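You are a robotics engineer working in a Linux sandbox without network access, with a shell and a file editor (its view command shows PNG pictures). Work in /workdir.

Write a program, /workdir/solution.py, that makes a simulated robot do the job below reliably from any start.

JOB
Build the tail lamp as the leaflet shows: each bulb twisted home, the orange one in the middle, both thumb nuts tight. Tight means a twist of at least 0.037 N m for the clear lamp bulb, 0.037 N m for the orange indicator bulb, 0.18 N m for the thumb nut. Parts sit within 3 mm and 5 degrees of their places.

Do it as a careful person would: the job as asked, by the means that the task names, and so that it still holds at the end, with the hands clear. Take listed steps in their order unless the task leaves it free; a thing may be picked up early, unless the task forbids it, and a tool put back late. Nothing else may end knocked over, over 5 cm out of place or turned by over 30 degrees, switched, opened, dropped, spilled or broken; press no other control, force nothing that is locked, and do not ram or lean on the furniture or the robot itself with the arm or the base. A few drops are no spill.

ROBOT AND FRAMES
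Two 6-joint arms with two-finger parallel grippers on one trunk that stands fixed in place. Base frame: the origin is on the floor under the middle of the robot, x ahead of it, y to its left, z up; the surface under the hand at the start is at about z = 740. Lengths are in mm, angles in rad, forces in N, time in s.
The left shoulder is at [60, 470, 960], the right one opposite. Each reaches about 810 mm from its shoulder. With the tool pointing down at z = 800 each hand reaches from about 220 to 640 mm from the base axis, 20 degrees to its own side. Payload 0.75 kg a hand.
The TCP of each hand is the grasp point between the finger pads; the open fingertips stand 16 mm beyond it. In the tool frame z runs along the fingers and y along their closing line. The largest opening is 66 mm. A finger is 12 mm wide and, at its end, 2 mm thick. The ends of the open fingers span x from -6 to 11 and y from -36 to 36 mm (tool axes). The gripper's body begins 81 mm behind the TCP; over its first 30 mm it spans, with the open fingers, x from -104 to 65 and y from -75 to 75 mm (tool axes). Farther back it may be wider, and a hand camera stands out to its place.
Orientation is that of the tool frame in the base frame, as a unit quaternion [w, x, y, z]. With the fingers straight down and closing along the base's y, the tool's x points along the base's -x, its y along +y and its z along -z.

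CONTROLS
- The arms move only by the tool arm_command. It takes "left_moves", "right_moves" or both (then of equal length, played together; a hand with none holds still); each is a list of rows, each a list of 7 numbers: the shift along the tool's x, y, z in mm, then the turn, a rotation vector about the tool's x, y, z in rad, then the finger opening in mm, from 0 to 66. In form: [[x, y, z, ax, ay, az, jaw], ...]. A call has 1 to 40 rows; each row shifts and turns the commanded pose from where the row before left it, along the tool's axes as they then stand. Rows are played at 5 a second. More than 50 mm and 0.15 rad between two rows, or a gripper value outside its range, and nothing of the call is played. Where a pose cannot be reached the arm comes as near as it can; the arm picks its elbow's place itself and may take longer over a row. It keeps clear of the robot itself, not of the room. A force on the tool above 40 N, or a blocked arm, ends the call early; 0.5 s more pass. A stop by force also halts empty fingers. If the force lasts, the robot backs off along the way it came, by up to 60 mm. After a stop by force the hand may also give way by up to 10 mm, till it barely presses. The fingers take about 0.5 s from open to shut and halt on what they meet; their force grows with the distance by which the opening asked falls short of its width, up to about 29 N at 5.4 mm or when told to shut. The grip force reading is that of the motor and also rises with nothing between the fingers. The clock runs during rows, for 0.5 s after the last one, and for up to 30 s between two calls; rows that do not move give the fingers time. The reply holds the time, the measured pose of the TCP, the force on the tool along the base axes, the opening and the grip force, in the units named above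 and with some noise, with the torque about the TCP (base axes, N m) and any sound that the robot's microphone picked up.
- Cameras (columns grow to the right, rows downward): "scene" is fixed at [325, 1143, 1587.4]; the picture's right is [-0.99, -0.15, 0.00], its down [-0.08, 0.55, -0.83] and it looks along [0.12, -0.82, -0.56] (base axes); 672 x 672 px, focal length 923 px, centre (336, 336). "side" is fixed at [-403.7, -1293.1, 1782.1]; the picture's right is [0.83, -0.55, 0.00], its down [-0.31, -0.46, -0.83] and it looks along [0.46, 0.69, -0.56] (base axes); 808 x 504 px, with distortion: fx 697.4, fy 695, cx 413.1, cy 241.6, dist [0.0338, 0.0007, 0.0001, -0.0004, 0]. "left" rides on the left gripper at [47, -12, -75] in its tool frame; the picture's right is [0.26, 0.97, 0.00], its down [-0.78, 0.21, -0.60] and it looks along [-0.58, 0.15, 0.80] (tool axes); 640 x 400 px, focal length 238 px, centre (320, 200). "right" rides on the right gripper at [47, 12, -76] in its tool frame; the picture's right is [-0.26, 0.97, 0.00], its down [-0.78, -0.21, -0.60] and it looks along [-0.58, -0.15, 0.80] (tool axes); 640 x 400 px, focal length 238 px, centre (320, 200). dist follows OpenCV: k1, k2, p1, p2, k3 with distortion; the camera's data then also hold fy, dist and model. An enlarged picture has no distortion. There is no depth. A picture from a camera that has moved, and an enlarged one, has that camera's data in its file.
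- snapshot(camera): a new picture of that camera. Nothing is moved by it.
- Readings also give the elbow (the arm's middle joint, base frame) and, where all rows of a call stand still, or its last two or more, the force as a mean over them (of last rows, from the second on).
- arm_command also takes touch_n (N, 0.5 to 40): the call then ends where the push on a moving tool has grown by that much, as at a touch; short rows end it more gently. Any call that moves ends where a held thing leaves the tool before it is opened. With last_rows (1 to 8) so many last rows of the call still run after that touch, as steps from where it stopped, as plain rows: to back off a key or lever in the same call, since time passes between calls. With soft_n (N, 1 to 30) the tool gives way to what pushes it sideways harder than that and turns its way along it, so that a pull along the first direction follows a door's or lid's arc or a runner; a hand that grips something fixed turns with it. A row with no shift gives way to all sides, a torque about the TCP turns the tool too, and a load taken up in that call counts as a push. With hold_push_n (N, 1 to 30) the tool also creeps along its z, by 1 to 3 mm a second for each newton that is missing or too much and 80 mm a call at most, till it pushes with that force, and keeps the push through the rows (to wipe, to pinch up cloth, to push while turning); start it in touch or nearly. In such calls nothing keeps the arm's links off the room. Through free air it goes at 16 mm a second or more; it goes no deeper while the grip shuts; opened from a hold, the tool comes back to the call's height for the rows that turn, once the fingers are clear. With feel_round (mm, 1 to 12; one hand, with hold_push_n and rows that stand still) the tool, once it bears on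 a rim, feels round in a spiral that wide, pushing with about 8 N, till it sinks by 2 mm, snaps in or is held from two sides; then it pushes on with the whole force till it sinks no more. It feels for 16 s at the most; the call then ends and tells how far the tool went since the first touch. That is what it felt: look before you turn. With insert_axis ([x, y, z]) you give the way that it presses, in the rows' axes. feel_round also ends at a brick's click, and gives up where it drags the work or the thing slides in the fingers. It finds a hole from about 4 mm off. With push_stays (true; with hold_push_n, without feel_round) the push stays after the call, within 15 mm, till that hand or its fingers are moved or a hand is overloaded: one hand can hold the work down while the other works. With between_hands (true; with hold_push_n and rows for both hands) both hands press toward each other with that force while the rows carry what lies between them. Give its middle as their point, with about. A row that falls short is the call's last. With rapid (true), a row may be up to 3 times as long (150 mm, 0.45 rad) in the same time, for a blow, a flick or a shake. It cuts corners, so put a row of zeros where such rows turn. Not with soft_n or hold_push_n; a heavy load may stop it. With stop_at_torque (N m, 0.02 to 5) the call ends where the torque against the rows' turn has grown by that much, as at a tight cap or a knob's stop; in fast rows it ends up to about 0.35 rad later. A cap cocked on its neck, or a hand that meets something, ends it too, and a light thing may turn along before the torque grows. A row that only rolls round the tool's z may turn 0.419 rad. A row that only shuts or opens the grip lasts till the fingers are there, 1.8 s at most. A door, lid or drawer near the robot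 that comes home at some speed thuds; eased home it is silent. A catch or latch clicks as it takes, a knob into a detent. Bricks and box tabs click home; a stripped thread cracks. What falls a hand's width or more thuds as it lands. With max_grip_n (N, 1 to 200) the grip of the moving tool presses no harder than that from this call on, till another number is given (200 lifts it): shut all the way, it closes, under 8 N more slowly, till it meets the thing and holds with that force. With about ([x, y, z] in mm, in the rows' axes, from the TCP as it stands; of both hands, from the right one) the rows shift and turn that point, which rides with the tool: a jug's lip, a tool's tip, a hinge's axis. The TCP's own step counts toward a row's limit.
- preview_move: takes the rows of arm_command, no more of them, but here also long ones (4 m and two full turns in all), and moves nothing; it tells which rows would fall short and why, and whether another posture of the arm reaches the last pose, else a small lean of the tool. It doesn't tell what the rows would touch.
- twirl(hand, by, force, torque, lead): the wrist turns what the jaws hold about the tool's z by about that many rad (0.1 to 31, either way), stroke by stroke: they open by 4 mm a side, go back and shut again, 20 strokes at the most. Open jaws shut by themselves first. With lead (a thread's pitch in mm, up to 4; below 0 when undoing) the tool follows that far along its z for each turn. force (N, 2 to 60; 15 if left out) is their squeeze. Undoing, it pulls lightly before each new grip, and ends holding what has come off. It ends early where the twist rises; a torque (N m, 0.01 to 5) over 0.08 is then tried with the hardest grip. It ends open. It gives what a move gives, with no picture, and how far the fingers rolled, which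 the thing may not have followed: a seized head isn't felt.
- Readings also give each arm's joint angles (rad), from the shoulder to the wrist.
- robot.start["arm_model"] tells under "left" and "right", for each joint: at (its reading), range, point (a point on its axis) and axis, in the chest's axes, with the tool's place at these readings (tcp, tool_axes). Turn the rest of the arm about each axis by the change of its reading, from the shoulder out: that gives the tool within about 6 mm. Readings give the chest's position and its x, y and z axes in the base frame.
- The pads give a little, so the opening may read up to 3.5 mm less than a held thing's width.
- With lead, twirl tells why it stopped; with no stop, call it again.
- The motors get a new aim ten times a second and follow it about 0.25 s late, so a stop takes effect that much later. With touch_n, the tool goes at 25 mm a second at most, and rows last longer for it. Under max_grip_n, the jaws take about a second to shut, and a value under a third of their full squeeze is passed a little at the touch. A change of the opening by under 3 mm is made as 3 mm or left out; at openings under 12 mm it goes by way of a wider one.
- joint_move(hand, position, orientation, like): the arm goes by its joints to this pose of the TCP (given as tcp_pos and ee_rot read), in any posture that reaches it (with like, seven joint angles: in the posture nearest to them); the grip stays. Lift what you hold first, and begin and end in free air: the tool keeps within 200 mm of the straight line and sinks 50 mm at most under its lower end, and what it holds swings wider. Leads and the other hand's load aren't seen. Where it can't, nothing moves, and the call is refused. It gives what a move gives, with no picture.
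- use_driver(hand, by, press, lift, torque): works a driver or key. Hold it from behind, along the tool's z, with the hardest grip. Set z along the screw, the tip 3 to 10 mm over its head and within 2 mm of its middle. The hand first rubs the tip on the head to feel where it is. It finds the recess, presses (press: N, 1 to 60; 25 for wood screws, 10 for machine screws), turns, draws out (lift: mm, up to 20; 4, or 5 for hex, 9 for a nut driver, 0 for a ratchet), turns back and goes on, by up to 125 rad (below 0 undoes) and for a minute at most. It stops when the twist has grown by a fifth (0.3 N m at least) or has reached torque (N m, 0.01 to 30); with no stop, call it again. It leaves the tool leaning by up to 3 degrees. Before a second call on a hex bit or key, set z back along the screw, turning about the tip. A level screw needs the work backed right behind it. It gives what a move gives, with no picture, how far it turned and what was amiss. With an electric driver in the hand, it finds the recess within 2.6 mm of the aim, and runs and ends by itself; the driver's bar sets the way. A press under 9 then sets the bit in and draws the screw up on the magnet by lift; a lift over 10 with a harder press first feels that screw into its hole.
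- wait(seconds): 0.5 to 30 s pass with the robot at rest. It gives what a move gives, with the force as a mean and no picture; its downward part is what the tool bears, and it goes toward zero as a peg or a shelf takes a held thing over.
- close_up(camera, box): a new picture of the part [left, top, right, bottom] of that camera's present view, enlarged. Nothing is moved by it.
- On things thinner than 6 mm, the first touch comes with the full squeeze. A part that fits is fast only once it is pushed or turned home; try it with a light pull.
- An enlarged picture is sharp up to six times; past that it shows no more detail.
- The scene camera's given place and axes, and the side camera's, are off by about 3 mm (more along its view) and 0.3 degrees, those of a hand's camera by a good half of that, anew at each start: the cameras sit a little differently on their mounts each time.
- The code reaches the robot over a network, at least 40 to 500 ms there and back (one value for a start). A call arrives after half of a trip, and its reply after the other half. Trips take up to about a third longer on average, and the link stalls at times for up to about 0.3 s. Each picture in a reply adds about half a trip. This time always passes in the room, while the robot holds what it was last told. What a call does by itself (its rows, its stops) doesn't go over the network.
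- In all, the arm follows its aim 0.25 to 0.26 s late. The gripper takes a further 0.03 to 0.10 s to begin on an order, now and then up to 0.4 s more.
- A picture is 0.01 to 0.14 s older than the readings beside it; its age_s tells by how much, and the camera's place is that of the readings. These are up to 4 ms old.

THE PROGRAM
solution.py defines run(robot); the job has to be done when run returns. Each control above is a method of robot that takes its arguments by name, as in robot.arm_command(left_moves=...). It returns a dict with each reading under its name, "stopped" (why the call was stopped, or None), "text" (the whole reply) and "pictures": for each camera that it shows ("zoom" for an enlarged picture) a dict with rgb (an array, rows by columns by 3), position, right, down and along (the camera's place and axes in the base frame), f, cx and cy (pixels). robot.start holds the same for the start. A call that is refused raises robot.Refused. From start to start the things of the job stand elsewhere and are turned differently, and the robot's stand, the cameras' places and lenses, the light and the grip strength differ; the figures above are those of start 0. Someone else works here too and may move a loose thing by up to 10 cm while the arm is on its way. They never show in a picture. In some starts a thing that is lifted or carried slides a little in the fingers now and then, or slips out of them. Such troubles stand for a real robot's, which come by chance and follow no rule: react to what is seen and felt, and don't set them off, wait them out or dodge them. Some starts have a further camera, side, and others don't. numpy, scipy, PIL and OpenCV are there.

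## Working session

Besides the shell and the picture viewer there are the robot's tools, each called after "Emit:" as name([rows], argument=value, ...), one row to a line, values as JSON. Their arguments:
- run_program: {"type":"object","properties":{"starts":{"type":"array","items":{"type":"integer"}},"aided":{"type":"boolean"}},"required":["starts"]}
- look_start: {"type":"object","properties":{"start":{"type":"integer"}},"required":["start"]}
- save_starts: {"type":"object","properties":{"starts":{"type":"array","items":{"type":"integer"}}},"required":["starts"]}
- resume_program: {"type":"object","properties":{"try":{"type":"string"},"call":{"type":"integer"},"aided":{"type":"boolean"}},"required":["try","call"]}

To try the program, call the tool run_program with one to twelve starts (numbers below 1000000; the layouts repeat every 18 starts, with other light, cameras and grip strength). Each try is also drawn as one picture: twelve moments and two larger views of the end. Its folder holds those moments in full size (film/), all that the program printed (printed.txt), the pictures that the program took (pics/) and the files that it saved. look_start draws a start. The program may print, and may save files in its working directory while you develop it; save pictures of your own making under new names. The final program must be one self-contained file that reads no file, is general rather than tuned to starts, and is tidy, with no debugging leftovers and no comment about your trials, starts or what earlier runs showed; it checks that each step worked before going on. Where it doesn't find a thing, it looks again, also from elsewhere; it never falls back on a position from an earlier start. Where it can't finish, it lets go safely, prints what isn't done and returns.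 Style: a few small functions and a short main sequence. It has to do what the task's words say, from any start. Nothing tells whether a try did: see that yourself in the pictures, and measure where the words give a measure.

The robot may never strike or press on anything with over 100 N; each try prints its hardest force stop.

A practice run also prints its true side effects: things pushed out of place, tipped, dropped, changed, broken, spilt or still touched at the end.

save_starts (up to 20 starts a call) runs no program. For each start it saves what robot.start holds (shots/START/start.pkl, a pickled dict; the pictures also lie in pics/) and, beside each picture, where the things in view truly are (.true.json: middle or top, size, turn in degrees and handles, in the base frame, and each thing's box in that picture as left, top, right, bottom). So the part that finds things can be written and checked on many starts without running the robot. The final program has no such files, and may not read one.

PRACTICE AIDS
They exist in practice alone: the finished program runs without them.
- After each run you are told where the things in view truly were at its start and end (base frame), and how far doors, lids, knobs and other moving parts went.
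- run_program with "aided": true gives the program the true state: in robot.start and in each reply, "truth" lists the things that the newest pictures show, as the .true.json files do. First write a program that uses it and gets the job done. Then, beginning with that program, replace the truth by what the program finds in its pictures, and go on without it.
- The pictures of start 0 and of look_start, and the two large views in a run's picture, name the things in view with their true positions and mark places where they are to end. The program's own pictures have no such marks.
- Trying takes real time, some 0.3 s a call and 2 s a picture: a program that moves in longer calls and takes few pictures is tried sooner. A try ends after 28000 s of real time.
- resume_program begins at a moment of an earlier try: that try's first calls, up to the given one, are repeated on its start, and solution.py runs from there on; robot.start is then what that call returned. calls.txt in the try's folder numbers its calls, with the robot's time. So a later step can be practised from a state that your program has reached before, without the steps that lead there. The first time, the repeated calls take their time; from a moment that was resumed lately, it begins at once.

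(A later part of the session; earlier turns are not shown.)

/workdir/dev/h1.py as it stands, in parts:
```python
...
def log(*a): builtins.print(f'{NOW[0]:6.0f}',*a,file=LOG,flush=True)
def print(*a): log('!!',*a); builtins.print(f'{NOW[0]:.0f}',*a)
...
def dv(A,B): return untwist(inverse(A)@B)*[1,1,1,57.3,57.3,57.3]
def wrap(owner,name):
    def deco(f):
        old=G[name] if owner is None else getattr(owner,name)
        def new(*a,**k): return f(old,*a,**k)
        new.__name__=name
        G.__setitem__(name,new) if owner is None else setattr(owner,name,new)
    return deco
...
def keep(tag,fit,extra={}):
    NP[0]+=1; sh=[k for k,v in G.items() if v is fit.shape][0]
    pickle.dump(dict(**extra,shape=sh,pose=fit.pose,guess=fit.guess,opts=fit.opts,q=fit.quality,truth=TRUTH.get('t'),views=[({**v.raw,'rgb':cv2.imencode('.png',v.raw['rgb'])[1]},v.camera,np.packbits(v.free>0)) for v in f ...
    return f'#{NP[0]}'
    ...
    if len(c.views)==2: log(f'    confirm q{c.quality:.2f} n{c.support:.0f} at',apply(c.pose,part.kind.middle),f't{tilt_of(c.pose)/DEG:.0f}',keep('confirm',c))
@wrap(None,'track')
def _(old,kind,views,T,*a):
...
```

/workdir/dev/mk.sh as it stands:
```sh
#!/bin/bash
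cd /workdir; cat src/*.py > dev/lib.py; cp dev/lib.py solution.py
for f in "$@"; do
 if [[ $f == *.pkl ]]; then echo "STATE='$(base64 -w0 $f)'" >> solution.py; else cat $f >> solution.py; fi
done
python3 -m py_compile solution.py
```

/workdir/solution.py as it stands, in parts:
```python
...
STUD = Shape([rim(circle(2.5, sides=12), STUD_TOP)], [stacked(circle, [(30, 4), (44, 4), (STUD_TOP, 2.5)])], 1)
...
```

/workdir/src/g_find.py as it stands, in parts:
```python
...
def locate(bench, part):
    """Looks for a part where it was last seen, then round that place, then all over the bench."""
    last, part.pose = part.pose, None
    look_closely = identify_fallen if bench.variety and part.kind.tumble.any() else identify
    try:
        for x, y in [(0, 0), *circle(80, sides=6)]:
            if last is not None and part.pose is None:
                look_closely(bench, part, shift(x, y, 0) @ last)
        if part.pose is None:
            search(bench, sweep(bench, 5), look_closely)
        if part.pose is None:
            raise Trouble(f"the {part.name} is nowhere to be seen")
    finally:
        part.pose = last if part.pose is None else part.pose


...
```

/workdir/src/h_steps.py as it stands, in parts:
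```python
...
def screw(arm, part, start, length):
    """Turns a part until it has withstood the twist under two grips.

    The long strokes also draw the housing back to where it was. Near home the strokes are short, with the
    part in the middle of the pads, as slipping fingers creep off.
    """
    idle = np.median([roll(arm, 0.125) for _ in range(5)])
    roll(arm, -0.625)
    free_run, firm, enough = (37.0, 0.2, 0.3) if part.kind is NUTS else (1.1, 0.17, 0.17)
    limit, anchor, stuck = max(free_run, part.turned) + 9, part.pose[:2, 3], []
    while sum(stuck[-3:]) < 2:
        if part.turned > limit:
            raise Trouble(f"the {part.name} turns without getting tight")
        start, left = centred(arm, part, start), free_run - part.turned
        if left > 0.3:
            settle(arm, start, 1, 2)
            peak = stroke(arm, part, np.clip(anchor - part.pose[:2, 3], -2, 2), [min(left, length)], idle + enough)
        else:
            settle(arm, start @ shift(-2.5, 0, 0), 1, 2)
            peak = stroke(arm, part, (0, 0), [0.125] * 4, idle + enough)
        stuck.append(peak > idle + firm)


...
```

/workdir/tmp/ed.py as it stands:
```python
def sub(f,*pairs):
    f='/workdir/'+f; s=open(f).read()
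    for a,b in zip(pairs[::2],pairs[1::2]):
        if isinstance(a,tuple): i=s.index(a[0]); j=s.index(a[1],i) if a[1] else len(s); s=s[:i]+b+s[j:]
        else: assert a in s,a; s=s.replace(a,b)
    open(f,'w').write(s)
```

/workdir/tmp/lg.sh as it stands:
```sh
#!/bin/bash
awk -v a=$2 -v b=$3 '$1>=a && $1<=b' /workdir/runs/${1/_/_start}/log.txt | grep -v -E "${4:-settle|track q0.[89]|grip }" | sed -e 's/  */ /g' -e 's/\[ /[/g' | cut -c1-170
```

```bash
cd /workdir && sed -i 's/(37.0, 0.2, 0.3) if/(37.0, 0.2, 0.35) if/' src/h_steps.py; tmp/lg.sh 049_765751 980 1260 "track q0.[89]|grip "; grep -h "lower" runs/049*/log.txt | sed 's/  */ /g' | awk '{print $3}' | sort -n | uniq -c | tr '\n' ' '
```

```text
 982 == 5 mount clear bulb (call 419) 225MB
 998 cand BULBS [254.2 -78.4] 0.36/0.72 0.11/0.32 0.09/0.30 #45
 1004 plan right q [0.9 0.7 1.8 1.1 0.5 1.7] lean 27.0 None
 1013 pick clear bulb q0.79 n94 at [254.4 -78. 753.3] d [-0.2 0.2 -0.4 -0.3 -0.1 0. ] true [252. -68. 751.] y131 t80 #46
 1022 settle right 1x [-0.9 -0.7 0.1 -0.2 0.1 -0.5] Fz 3.2
 1026 refit_load clear bulb q0.86 n77 at [257.5 -77.2 782.3] d [-0.8 1. -0.8 -2.6 -1.9 -1.3] true [255. -68. 780.] y122 t80 #47
 1035 refit_load clear bulb q0.78 n74 at [380.9 93.2 808.6] d [3.2 -1.8 -1.1 -0.3 8.9 0.3] true [379. 88. 799.] y-67 t2 #48
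 1035 bring housing q0.95 n87 at [368.6 26.5 739.9] d [0.1 0.5 -0.3 -0. 0.1 -0.1] true [365. 16. 763.] y79 t0 #49
 1053 settle right 8x [-0.2 -0.2 -0.9 -0.6 -0.1 -0. ] Fz -1.7
 1081 lower 20x [0.1 -1.1 -7.1 -0.4 0.4 -0. ] Fz 4.7 q [0.8 1.2 1.1 1.6 0.7 -2.1]
 1081 !! mount, clear bulb: the clear bulb does not go into its socket
 1100 lower 7x [0.7 1.9 2.7 0.6 -0.1 0.2] Fz 4.9 q [1. 1.1 1. 0.5 1. 1.9]
 1170 fallen clear bulb True q0.56 n196 at [257. 37.3 751.3] t81 true [252. 41. 751.] y-166 t80 #51
 1170 confirm q0.67 n162 at [256.7 37.8 750.5] t79 #52
 1170 plan right q [0.9 1. 1.4 1.2 0.8 -1.8] lean 43.0 None
 1189 pick clear bulb q0.61 n60 at [258.4 34. 751.6] d [-0.3 -0.1 -1.3 -0.3 -0. 0.1] true [252. 41. 751.] y-166 t80 #53
 1200 refit_load clear bulb q0.73 n48 at [262. 36.4 779.6] d [-0.7 2. -0.6 -2.1 2.3 -0.8] true [255. 44. 779.] y-165 t80 #54
 1210 refit_load clear bulb q0.64 n42 at [382.4 90. 812.7] d [1.5 -1.6 1. -0.6 0.1 -0.2] true [380. 88. 804.] y-36 t1 #55
 1210 bring housing q0.91 n81 at [369.4 24.8 739.9] d [0.6 0.4 -0.2 -0. 0.1 -0. ] true [365. 14. 763.] y78 t0 #56
 1221 settle right 3x [0.4 -0.1 0. 0.1 -0.3 -0.2] Fz 0.9
 1233 lower 9x [1. 0. 0.8 0.3 0.2 -0.1] Fz 3.4 q [0.9 1.2 0.9 0.8 0.7 1.9]
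 1246 sits clear bulb q0.70 n132 at [383. 91.2 780.6] d [-0. -0.1 -0.3 0.2 0.2 -0.4] true [381. 89. 771.] y-37 t0 #58
 1246 home True [0. 0.3 -0.3] t0
 1249 == 6 tighten clear bulb (call 538) 225MB
      2 2x       2 3x       6 5x       5 6x       5 7x       1 8x       7 9x       5 10x       3 11x       4 12x       1 14x       1 15x       1 20x 
```

```bash
cd /workdir && tmp/lg.sh 049_765751 1400 1800 | cut -c1-140; tmp/lg.sh 049_765751 2059 2400 | grep -E "fallen|confirm|plan|home"; tmp/lg.sh 049_610232 1438 1790 | grep -E "fallen|confirm|plan|home"
```

```text
 1403 !! mount, red lens: TEST DROP at [325.4 25.3 813.5]
 1435 fallen red lens False q0.29 n326 at [355.6 -42. 771.3] t2 true [223. 144. 762.] y12 t180 #69
 1469 fallen red lens False q0.35 n146 at [357.1 -42.9 768.9] t3 true [223. 144. 762.] y12 t180 #70
 1499 fallen red lens False q0.37 n251 at [356.4 -43.3 769.7] t1 true [223. 144. 762.] y12 t180 #71
 1551 fallen red lens True q0.78 n301 at [224.5 144.8 770.4] t179 true [223. 144. 762.] y12 t180 #72
 1551 confirm q0.53 n208 at [224.4 144.8 770.1] t179 #73
 1551 plan left q [-0.8 0.8 1.7 -0.6 1.1 -0.7] lean 35.0 [474.7 280. 105. ]
 1558 pick red lens q0.66 n120 at [224.1 144.7 783.7] d [0.1 -0.1 0.1 0. 0. 0.1] true [223. 144. 762.] y12 t180 #74
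 1568 refit_load red lens q0.71 n92 at [223.7 143.9 814.7] d [1. -0.2 -1.7 0.3 -5.9 -0.3] true [223. 143. 792.] y11 t180 #75
 1588 lower 10x [-0.3 0.2 -1.2 -0.1 0. -0. ] Fz 5.4 q [-0.6 1. 1.2 0.5 1.4 -2.4]
 1631 fallen red lens True q0.72 n488 at [472.9 280.2 769.6] t97 true [472. 286. 769.] y89 t96 #76
 1631 confirm q0.81 n259 at [473.1 280.3 769.4] t97 #77
 1631 plan left q [-0.1 0.9 1.6 -1.1 1. -0.8] lean 48.0 None
 1637 pick red lens q0.92 n108 at [472.9 266.1 771.4] d [-0.3 -0. -0.5 0.1 -0. 0. ] true [472. 286. 769.] y89 t96 #78
 1653 refit_load red lens q0.88 n105 at [470.3 267.6 799.1] d [-0.3 1. -0.5 0.5 2.2 0.7] true [470. 288. 797.] y83 t96 #79
 1661 refit_load red lens q0.87 n103 at [355.6 -46.2 807. ] d [1.2 0.3 0.3 -0.4 0.4 -0.5] true [352. -48. 832.] y78 t3 #80
 1688 shove 10x [4.5 0.3] [5.6 -5.1 4.2 -0.2] Fz 3.2
 1706 sits red lens q0.76 n595 at [357.2 -48. 759. ] d [-5.3 -1.9 2.9 -0.3 5.7 0.4] true [354. -47. 782.] y78 t6 #82
 1706 home False [-0.3 -4.9 2.9] t6
 1706 !! mount, red lens: the red lens does not sit in its place
 1776 fallen red lens True q0.70 n806 at [357. -47. 772.6] t6 true [354. -47. 782.] y78 t6 #84
 1776 confirm q0.72 n558 at [356.7 -46.7 772.8] t6 #85
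 1776 home False [-0.8 -5. 2.7] t6
 1776 plan right q [0.9 0.9 1.3 0.2 0.8 -0.5] lean 19.0 None
 1783 pick red lens q0.75 n300 at [356.4 -48.5 758.9] d [-0.4 -0.2 -0.2 0. -0. 0.1] true [354. -47. 782.] y78 t6 #86
 1792 refit_load red lens q0.66 n217 at [354.4 -53.4 783.9] d [0.2 -2. 0.5 -0.6 0.2 0.1] true [352. -52. 806.] y78 t7 #87
 1796 refit_load red lens q0.67 n219 at [356.2 -47.2 801.8] d [-0.7 -2. -1. 0.2 -0.3 0. ] true [353. -48. 825.] y78 t0 #88
 2123 fallen clear lens False q0.39 n414 at [385.1 88.3 771.3] t3 true [322. 277. 762.] y32 t180 #106
 2123 confirm q0.29 n223 at [384.8 86.5 770.5] t2 #107
 2142 fallen clear lens False q0.33 n279 at [385.4 88.8 770.9] t0 true [322. 277. 762.] y32 t180 #108
 2173 fallen clear lens False q0.25 n233 at [336.2 282.3 759. ] t3 true [322. 277. 762.] y32 t180 #109
 2229 fallen clear lens True q0.68 n361 at [322.7 277.7 768.2] t176 true [322. 277. 762.] y32 t180 #110
 2229 confirm q0.64 n252 at [323.3 278.1 765.5] t178 #111
 2229 plan left q [-0.3 0.8 1.7 -0.6 1.2 -0.4] lean 43.0 [404.7 245. 105. ]
 2312 fallen clear lens True q0.71 n328 at [407.2 244.6 769. ] t96 true [398. 239. 769.] y-150 t96 #114
 2312 confirm q0.74 n213 at [407.3 244.9 769.6] t96 #115
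 2312 plan left q [-1. 0.8 1.8 1.1 0.9 0.7] lean 93.0 None
 2395 home True [-0.1 -0.2 -1. ] t1
 1471 fallen orange lens False q0.34 n370 at [431.2 112.4 770.4] t2 true [320. 294. 762.] y-116 t180 #69
 1506 fallen orange lens False q0.35 n233 at [429.9 112. 770.1] t2 true [320. 294. 762.] y-116 t180 #70
 1566 fallen orange lens False q0.48 n151 at [431.3 112. 766.8] t5 true [320. 294. 762.] y-116 t180 #71
 1566 confirm q0.30 n231 at [431.2 111. 766.4] t3 #72
 1611 fallen orange lens True q0.83 n427 at [322.4 287.4 770.1] t180 true [320. 294. 762.] y-116 t180 #73
 1611 confirm q0.73 n286 at [322.5 287.3 770. ] t179 #74
 1611 plan left q [-0.2 0.7 2. -0.9 1. -0.5] lean 41.0 [348.6 -70. 105. ]
 1700 fallen orange lens True q0.81 n369 at [357.6 -65.8 769.6] t96 true [367. -64. 769.] y151 t96 #77
 1700 confirm q0.83 n266 at [358. -66.4 769.1] t97 #78
 1700 plan right q [0.6 1.2 0.8 0.7 1.5 1. ] lean 45.0 None
 1773 home True [0.1 0.1 -0.7] t0
```

```bash
cd /workdir && sed -i 's/circle(80, sides=6)/circle(100, sides=6)/' src/g_find.py && python3 - <<'E'
import sys; sys.path.insert(0,'tmp')
from ed import sub
sub('dev/h1.py',"@wrap(None,'track')","""@wrap(None,'best_fit')
def _(old,shape,*a):
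    fit=old(shape,*a)
    if shape is STUD: log(f'  stud q{fit.quality:.2f} n{fit.support:.0f} d',dv(a[1][0],fit.pose)[:2],keep('stud',fit))
    return fit
@wrap(None,'pull_clear')
def _(old,*a): log('  pull_clear'); old(*a)
@wrap(None,'track')""")
import random; random.seed(50)
print([next(n for n in iter(lambda:random.randrange(100000,999999),0) if n%18==k) for k in (3,5,6,7,11,12,16,0)])
E
dev/mk.sh dev/h1.py; python3 -m pyflakes solution.py 2>&1 | head -5
```

```text
[432795, 765833, 826818, 932389, 531767, 231186, 485602, 941814]
python3.13: No module named pyflakes
```

Emit:
run_program(starts=[432795,765833,826818,932389,531767,231186,485602,941814], aided=true)

```text
start 432795: the program ran to its end; ended at 6162 s after 3072 calls; force stops 0; side effects: none; picture: runs/050_start432795/film.png
truly, at the start (base frame, mm): lamp housing middle [244.0, 135.0, 763.0], turned -85.0 degrees; red lens middle [277.0, 430.0, 762.0], turned -161.0 degrees; orange lens middle [430.0, 212.0, 762.0], turned 178.0 degrees; clear lens middle [479.0, 413.0, 762.0], turned -79.0 degrees; lamp bezel middle [481.0, -39.0, 744.0], turned -104.0 degrees; clear lamp bulb middle [432.0, -274.0, 751.0], turned -44.0 degrees; orange indicator bulb middle [366.0, -409.0, 751.0], turned -79.0 degrees; clear lamp bulb middle [247.0, -81.0, 751.0], turned 81.0 degrees; thumb nut middle [365.0, 1.0, 748.0], turned 153.0 degrees; thumb nut middle [495.0, -258.0, 748.0], turned 35.0 degrees; bulb block middle [350.0, -240.0, 748.0], turned -90.0 degrees; leaflet middle [755.0, 90.0, 873.0], turned -103.0 degrees
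truly, at the end (base frame, mm): lamp housing middle [231.0, 131.0, 763.0], turned -86.0 degrees; red lens middle [334.0, 219.0, 762.0], turned -136.0 degrees; orange lens middle [430.0, 212.0, 762.0], turned 178.0 degrees; clear lens middle [479.0, 413.0, 762.0], turned -79.0 degrees; lamp bezel middle [481.0, -39.0, 744.0], turned -104.0 degrees; clear lamp bulb middle [237.0, 55.0, 770.0], turned -113.0 degrees; orange indicator bulb middle [232.0, 123.0, 770.0], turned 129.0 degrees; clear lamp bulb middle [227.0, 191.0, 770.0], turned -75.0 degrees; thumb nut middle [365.0, 1.0, 748.0], turned 153.0 degrees; thumb nut middle [495.0, -258.0, 748.0], turned 35.0 degrees; bulb block middle [350.0, -240.0, 748.0], turned -90.0 degrees
626 survey, housing: the orange lens is nowhere to be seen
2245 mount, red lens: the red lens is nowhere to be seen
2696 mount, red lens: no grip gets the red lens to its place
3165 mount, red lens: no grip gets the red lens to its place
3635 mount, red lens: no grip gets the red lens to its place
4106 mount, red lens: no grip gets the red lens to its place
4365 mount, red lens: the red lens slipped out of the fingers
4830 mount, red lens: no grip gets the red lens to its place
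5301 mount, red lens: no grip gets the red lens to its place
5788 mount, red lens: no grip gets the red lens to its place
6152 mount, red lens: the red lens slipped out of the fingers
6162 Not done: mount the red lens
6162 Not done: mount the orange lens
6162 Not done: mount the clear lens
6162 Not done: mount the bezel
6162 Not done: mount the nut
6162 Not done: tighten the nut
6162 Not done: mount the nut
6162 Not done: tighten the nut

start 765833: the program ran to its end; ended at 4152 s after 1972 calls; force stops 0; side effects: none; picture: runs/050_start765833/film.png
truly, at the start (base frame, mm): lamp housing middle [353.0, 125.0, 763.0], turned -92.0 degrees; red lens middle [233.0, 83.0, 762.0], turned 24.0 degrees; orange lens middle [291.0, 456.0, 762.0], turned 168.0 degrees; clear lens middle [300.0, 346.0, 762.0], turned 2.0 degrees; lamp bezel middle [471.0, 121.0, 744.0], turned 89.0 degrees; clear lamp bulb middle [495.0, -78.0, 751.0], turned -73.0 degrees; orange indicator bulb middle [566.0, -29.0, 751.0], turned 96.0 degrees; clear lamp bulb middle [204.0, -74.0, 751.0], turned -146.0 degrees; thumb nut middle [294.0, -270.0, 748.0], turned -3.0 degrees; thumb nut middle [526.0, -129.0, 748.0], turned -95.0 degrees; bulb block middle [350.0, -190.0, 748.0], turned -90.0 degrees; leaflet middle [714.0, 129.0, 873.0], turned -89.0 degrees
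truly, at the end (base frame, mm): lamp housing middle [355.0, 126.0, 763.0], turned -92.0 degrees; red lens middle [358.0, 185.0, 778.0], turned 87.0 degrees; orange lens middle [355.0, 117.0, 778.0], turned 87.0 degrees; clear lens middle [352.0, 49.0, 778.0], turned 178.0 degrees; lamp bezel middle [355.0, 117.0, 766.0], turned 87.0 degrees; clear lamp bulb middle [358.0, 185.0, 770.0], turned -54.0 degrees; orange indicator bulb middle [355.0, 117.0, 770.0], turned 153.0 degrees; clear lamp bulb middle [352.0, 49.0, 770.0], turned -171.0 degrees; thumb nut middle [349.0, -18.0, 779.0], turned -123.0 degrees; thumb nut middle [361.0, 252.0, 779.0], turned -44.0 degrees
803 survey, housing: the red lens is nowhere to be seen
2888 mount, clear lens: the clear lens is nowhere to be seen
2967 mount, clear lens: the clear lens slipped out of the fingers
3113 mount, bezel: the bezel slipped out of the fingers

start 826818: the program ran to its end; ended at 5460 s after 2952 calls; force stops 1, the hardest at 40 N; side effects: none; picture: runs/050_start826818/film.png
truly, at the start (base frame, mm): lamp housing middle [450.0, 59.0, 763.0], turned -90.0 degrees; red lens middle [327.0, 176.0, 762.0], turned -98.0 degrees; orange lens middle [312.0, 267.0, 762.0], turned 167.0 degrees; clear lens middle [436.0, 373.0, 762.0], turned 20.0 degrees; lamp bezel middle [563.0, 224.0, 744.0], turned 82.0 degrees; clear lamp bulb middle [347.0, 24.0, 751.0], turned 59.0 degrees; orange indicator bulb middle [377.0, -170.0, 751.0], turned -67.0 degrees; clear lamp bulb middle [580.0, -398.0, 751.0], turned 54.0 degrees; thumb nut middle [607.0, -235.0, 748.0], turned -138.0 degrees; thumb nut middle [521.0, -140.0, 748.0], turned -150.0 degrees; bulb block middle [450.0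, -240.0, 748.0], turned -90.0 degrees; leaflet middle [765.0, -51.0, 873.0], turned -85.0 degrees
truly, at the end (base frame, mm): lamp housing middle [441.0, 61.0, 763.0], turned -91.0 degrees; red lens middle [355.0, 120.0, 765.0], turned -179.0 degrees; orange lens middle [318.0, 53.0, 762.0], turned -43.0 degrees; clear lens middle [437.0, -17.0, 784.0], turned -178.0 degrees; lamp bezel middle [433.0, 51.0, 780.0], turned 92.0 degrees; clear lamp bulb middle [442.0, 120.0, 770.0], turned 74.0 degrees; orange indicator bulb middle [441.0, 52.0, 770.0], turned 122.0 degrees; clear lamp bulb middle [440.0, -16.0, 770.0], turned 67.0 degrees; thumb nut middle [607.0, -235.0, 748.0], turned -138.0 degrees; thumb nut middle [338.0, 33.0, 793.0], turned -134.0 degrees
778 survey, housing: the bezel is nowhere to be seen
2366 mount, red lens: the red lens is nowhere to be seen
2682 mount, orange lens: the orange lens is nowhere to be seen
2996 mount, bezel: the bezel is not seen where it should be
3110 mount, bezel: no hand can get at the bezel
3357 mount, bezel: the housing is nowhere to be seen
3740 mount, nut: the nut is nowhere to be seen
3949 mount, nut: the housing is nowhere to be seen
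4123 mount, nut: the housing is nowhere to be seen
4316 mount, nut: the housing is nowhere to be seen
4498 mount, nut: the housing is nowhere to be seen
4730 mount, nut: the housing is nowhere to be seen
4975 mount, nut: the housing is nowhere to be seen
5220 mount, nut: the housing is nowhere to be seen
5392 mount, nut: the housing is nowhere to be seen
5457 mount, nut: stopped in row 5 (right hand): the force on the tool passed its limit at 40 N (the readings are from after the stop); the commanded pose is now the measured one
5460 Not done: mount the nut
5460 Not done: tighten the nut
5460 Not done: mount the nut
5460 Not done: tighten the nut

start 932389: the program ran to its end; ended at 4120 s after 1971 calls; force stops 0; side effects: none; picture: runs/050_start932389/film.png
truly, at the start (base frame, mm): lamp housing middle [317.0, -62.0, 763.0], turned 76.0 degrees; red lens middle [240.0, 305.0, 762.0], turned 71.0 degrees; orange lens middle [271.0, 207.0, 762.0], turned 20.0 degrees; clear lens middle [473.0, 317.0, 762.0], turned -11.0 degrees; lamp bezel middle [479.0, -130.0, 744.0], turned -94.0 degrees; clear lamp bulb middle [585.0, -114.0, 751.0], turned 39.0 degrees; orange indicator bulb middle [275.0, -263.0, 751.0], turned 42.0 degrees; clear lamp bulb middle [268.0, -521.0, 751.0], turned -93.0 degrees; thumb nut middle [236.0, -392.0, 748.0], turned 141.0 degrees; thumb nut middle [240.0, -335.0, 748.0], turned -50.0 degrees; bulb block middle [350.0, -340.0, 748.0], turned -90.0 degrees; leaflet middle [752.0, -32.0, 873.0], turned -100.0 degrees
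truly, at the end (base frame, mm): lamp housing middle [322.0, -57.0, 763.0], turned 74.0 degrees; red lens middle [305.0, -115.0, 778.0], turned 164.0 degrees; orange lens middle [324.0, -49.0, 778.0], turned 164.0 degrees; clear lens middle [343.0, 16.0, 778.0], turned -16.0 degrees; lamp bezel middle [325.0, -49.0, 766.0], turned -106.0 degrees; clear lamp bulb middle [343.0, 16.0, 770.0], turned -107.0 degrees; orange indicator bulb middle [324.0, -49.0, 770.0], turned 85.0 degrees; clear lamp bulb middle [305.0, -114.0, 770.0], turned -155.0 degrees; thumb nut middle [287.0, -179.0, 779.0], turned 117.0 degrees; thumb nut middle [362.0, 81.0, 779.0], turned -108.0 degrees; bulb block middle [350.0, -340.0, 748.0], turned -90.0 degrees
649 survey, housing: the orange lens is nowhere to be seen

start 531767: the program ran to its end; ended at 4603 s after 2305 calls; force stops 0; side effects: none; picture: runs/050_start531767/film.png
truly, at the start (base frame, mm): lamp housing middle [458.0, -41.0, 763.0], turned -93.0 degrees; red lens middle [641.0, 141.0, 762.0], turned -64.0 degrees; orange lens middle [437.0, 190.0, 762.0], turned 4.0 degrees; clear lens middle [527.0, 350.0, 762.0], turned 75.0 degrees; lamp bezel middle [615.0, -82.0, 744.0], turned 96.0 degrees; clear lamp bulb middle [314.0, -85.0, 751.0], turned 123.0 degrees; orange indicator bulb middle [657.0, -311.0, 751.0], turned 2.0 degrees; clear lamp bulb middle [444.0, -234.0, 751.0], turned 139.0 degrees; thumb nut middle [299.0, -170.0, 748.0], turned -88.0 degrees; thumb nut middle [347.0, -286.0, 748.0], turned 153.0 degrees; bulb block middle [450.0, -340.0, 748.0], turned -90.0 degrees; leaflet middle [812.0, -125.0, 873.0], turned -89.0 degrees
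truly, at the end (base frame, mm): lamp housing middle [445.0, -34.0, 763.0], turned -94.0 degrees; red lens middle [449.0, 25.0, 778.0], turned -94.0 degrees; orange lens middle [444.0, -43.0, 778.0], turned -4.0 degrees; clear lens middle [439.0, -111.0, 778.0], turned -94.0 degrees; lamp bezel middle [444.0, -43.0, 766.0], turned 86.0 degrees; clear lamp bulb middle [450.0, 25.0, 770.0], turned 60.0 degrees; orange indicator bulb middle [445.0, -42.0, 770.0], turned 95.0 degrees; clear lamp bulb middle [440.0, -110.0, 770.0], turned 73.0 degrees; thumb nut middle [455.0, 92.0, 779.0], turned -94.0 degrees; thumb nut middle [435.0, -177.0, 779.0], turned -9.0 degrees; bulb block middle [450.0, -340.0, 748.0], turned -90.0 degrees
944 survey, housing: the clear lens is nowhere to be seen
2647 mount, orange lens: the orange lens is nowhere to be seen
3269 mount, clear lens: the clear lens is nowhere to be seen
3462 mount, bezel: the bezel does not sit in its place

start 231186: the program ran to its end; ended at 4779 s after 2095 calls; force stops 0; side effects: none; picture: runs/050_start231186/film.png
truly, at the start (base frame, mm): lamp housing middle [415.0, 51.0, 763.0], turned 116.0 degrees; red lens middle [477.0, 330.0, 762.0], turned -94.0 degrees; orange lens middle [332.0, 262.0, 762.0], turned -2.0 degrees; clear lens middle [367.0, 424.0, 762.0], turned 93.0 degrees; lamp bezel middle [582.0, 156.0, 744.0], turned 87.0 degrees; clear lamp bulb middle [459.0, -397.0, 751.0], turned -83.0 degrees; orange indicator bulb middle [596.0, -114.0, 751.0], turned -110.0 degrees; clear lamp bulb middle [337.0, -229.0, 751.0], turned -55.0 degrees; thumb nut middle [555.0, -229.0, 748.0], turned -169.0 degrees; thumb nut middle [542.0, -177.0, 748.0], turned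 71.0 degrees; bulb block middle [450.0, -240.0, 748.0], turned -90.0 degrees
truly, at the end (base frame, mm): lamp housing middle [418.0, 53.0, 763.0], turned 115.0 degrees; red lens middle [443.0, -1.0, 778.0], turned 115.0 degrees; orange lens middle [414.0, 61.0, 778.0], turned 25.0 degrees; clear lens middle [385.0, 122.0, 778.0], turned 115.0 degrees; lamp bezel middle [414.0, 61.0, 766.0], turned 115.0 degrees; clear lamp bulb middle [443.0, -1.0, 770.0], turned 169.0 degrees; orange indicator bulb middle [414.0, 61.0, 770.0], turned -57.0 degrees; clear lamp bulb middle [385.0, 122.0, 770.0], turned 91.0 degrees; thumb nut middle [472.0, -61.0, 779.0], turned 100.0 degrees; thumb nut middle [356.0, 183.0, 779.0], turned -46.0 degrees; bulb block middle [450.0, -240.0, 748.0], turned -90.0 degrees
787 survey, housing: the red lens is nowhere to be seen
3073 mount, orange lens: the orange lens is nowhere to be seen
3453 mount, clear lens: the clear lens is nowhere to be seen
3983 tighten, nut: the nut is not seen where it should be

start 485602: the program ran to its end; ended at 4505 s after 2293 calls; force stops 0; side effects: none; picture: runs/050_start485602/film.png
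truly, at the start (base frame, mm): lamp housing middle [301.0, -32.0, 763.0], turned 116.0 degrees; red lens middle [369.0, 195.0, 762.0], turned -87.0 degrees; orange lens middle [259.0, 254.0, 762.0], turned 160.0 degrees; clear lens middle [478.0, 168.0, 762.0], turned -150.0 degrees; lamp bezel middle [513.0, -82.0, 744.0], turned -88.0 degrees; clear lamp bulb middle [436.0, -405.0, 751.0], turned -106.0 degrees; orange indicator bulb middle [252.0, -261.0, 751.0], turned 122.0 degrees; clear lamp bulb middle [411.0, -279.0, 751.0], turned -72.0 degrees; thumb nut middle [240.0, -541.0, 748.0], turned 80.0 degrees; thumb nut middle [287.0, -365.0, 748.0], turned 89.0 degrees; bulb block middle [350.0, -390.0, 748.0], turned -90.0 degrees; leaflet middle [733.0, 20.0, 873.0], turned -91.0 degrees
truly, at the end (base frame, mm): lamp housing middle [307.0, -25.0, 763.0], turned 119.0 degrees; red lens middle [335.0, -78.0, 778.0], turned 29.0 degrees; orange lens middle [303.0, -18.0, 778.0], turned -61.0 degrees; clear lens middle [270.0, 42.0, 778.0], turned -61.0 degrees; lamp bezel middle [302.0, -18.0, 766.0], turned -61.0 degrees; clear lamp bulb middle [335.0, -77.0, 770.0], turned 1.0 degrees; orange indicator bulb middle [302.0, -18.0, 770.0], turned -166.0 degrees; clear lamp bulb middle [270.0, 42.0, 770.0], turned -125.0 degrees; thumb nut middle [368.0, -136.0, 779.0], turned 43.0 degrees; thumb nut middle [237.0, 100.0, 779.0], turned -159.0 degrees; bulb block middle [350.0, -390.0, 748.0], turned -90.0 degrees
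708 survey, housing: the red lens is nowhere to be seen
1843 tighten, orange bulb: no hand can twist the orange bulb
1890 tighten, orange bulb: no hand can twist the orange bulb
2443 mount, red lens: the red lens is nowhere to be seen
2522 mount, red lens: the red lens slipped out of the fingers
2607 mount, red lens: the red lens slipped out of the fingers
2948 mount, orange lens: the orange lens is nowhere to be seen
3268 mount, clear lens: the clear lens is nowhere to be seen

start 941814: the program ran to its end; ended at 4482 s after 2263 calls; force stops 0; side effects: none; picture: runs/050_start941814/film.png
truly, at the start (base frame, mm): lamp housing middle [505.0, 3.0, 763.0], turned -87.0 degrees; red lens middle [448.0, 238.0, 762.0], turned -97.0 degrees; orange lens middle [442.0, 394.0, 762.0], turned -88.0 degrees; clear lens middle [382.0, 74.0, 762.0], turned 47.0 degrees; lamp bezel middle [665.0, -129.0, 744.0], turned -92.0 degrees; clear lamp bulb middle [393.0, -409.0, 751.0], turned 45.0 degrees; orange indicator bulb middle [639.0, -369.0, 751.0], turned 174.0 degrees; clear lamp bulb middle [418.0, -257.0, 751.0], turned -84.0 degrees; thumb nut middle [362.0, -151.0, 748.0], turned -166.0 degrees; thumb nut middle [377.0, -499.0, 748.0], turned 7.0 degrees; bulb block middle [500.0, -340.0, 748.0], turned -90.0 degrees
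truly, at the end (base frame, mm): lamp housing middle [503.0, 8.0, 763.0], turned -91.0 degrees; red lens middle [503.0, 68.0, 778.0], turned 89.0 degrees; orange lens middle [502.0, 0.0, 778.0], turned -90.0 degrees; clear lens middle [502.0, -68.0, 778.0], turned 90.0 degrees; lamp bezel middle [503.0, 0.0, 766.0], turned -90.0 degrees; clear lamp bulb middle [502.0, -68.0, 770.0], turned 156.0 degrees; orange indicator bulb middle [503.0, 0.0, 770.0], turned 13.0 degrees; clear lamp bulb middle [504.0, 68.0, 770.0], turned 110.0 degrees; thumb nut middle [504.0, 135.0, 779.0], turned -16.0 degrees; thumb nut middle [502.0, -135.0, 779.0], turned -54.0 degrees; bulb block middle [500.0, -340.0, 748.0], turned -90.0 degrees
706 survey, housing: the red lens is nowhere to be seen
2505 mount, red lens: the red lens is nowhere to be seen
2838 mount, orange lens: the orange lens is nowhere to be seen
3193 mount, clear lens: the clear lens is nowhere to be seen
```

```bash
cd /workdir; wc -l src/*.py; ls runs | tail -12
```

```text
   99 src/a_geom.py
  213 src/b_shapes.py
  246 src/c_vision.py
  258 src/d_arm.py
  229 src/e_plan.py
   63 src/f_cal.py
  155 src/g_find.py
  327 src/h_steps.py
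   47 src/i_main.py
 1637 total
049_start34381
049_start549453
049_start610232
049_start765751
050_start231186
050_start432795
050_start485602
050_start531767
050_start765833
050_start826818
050_start932389
050_start941814
```

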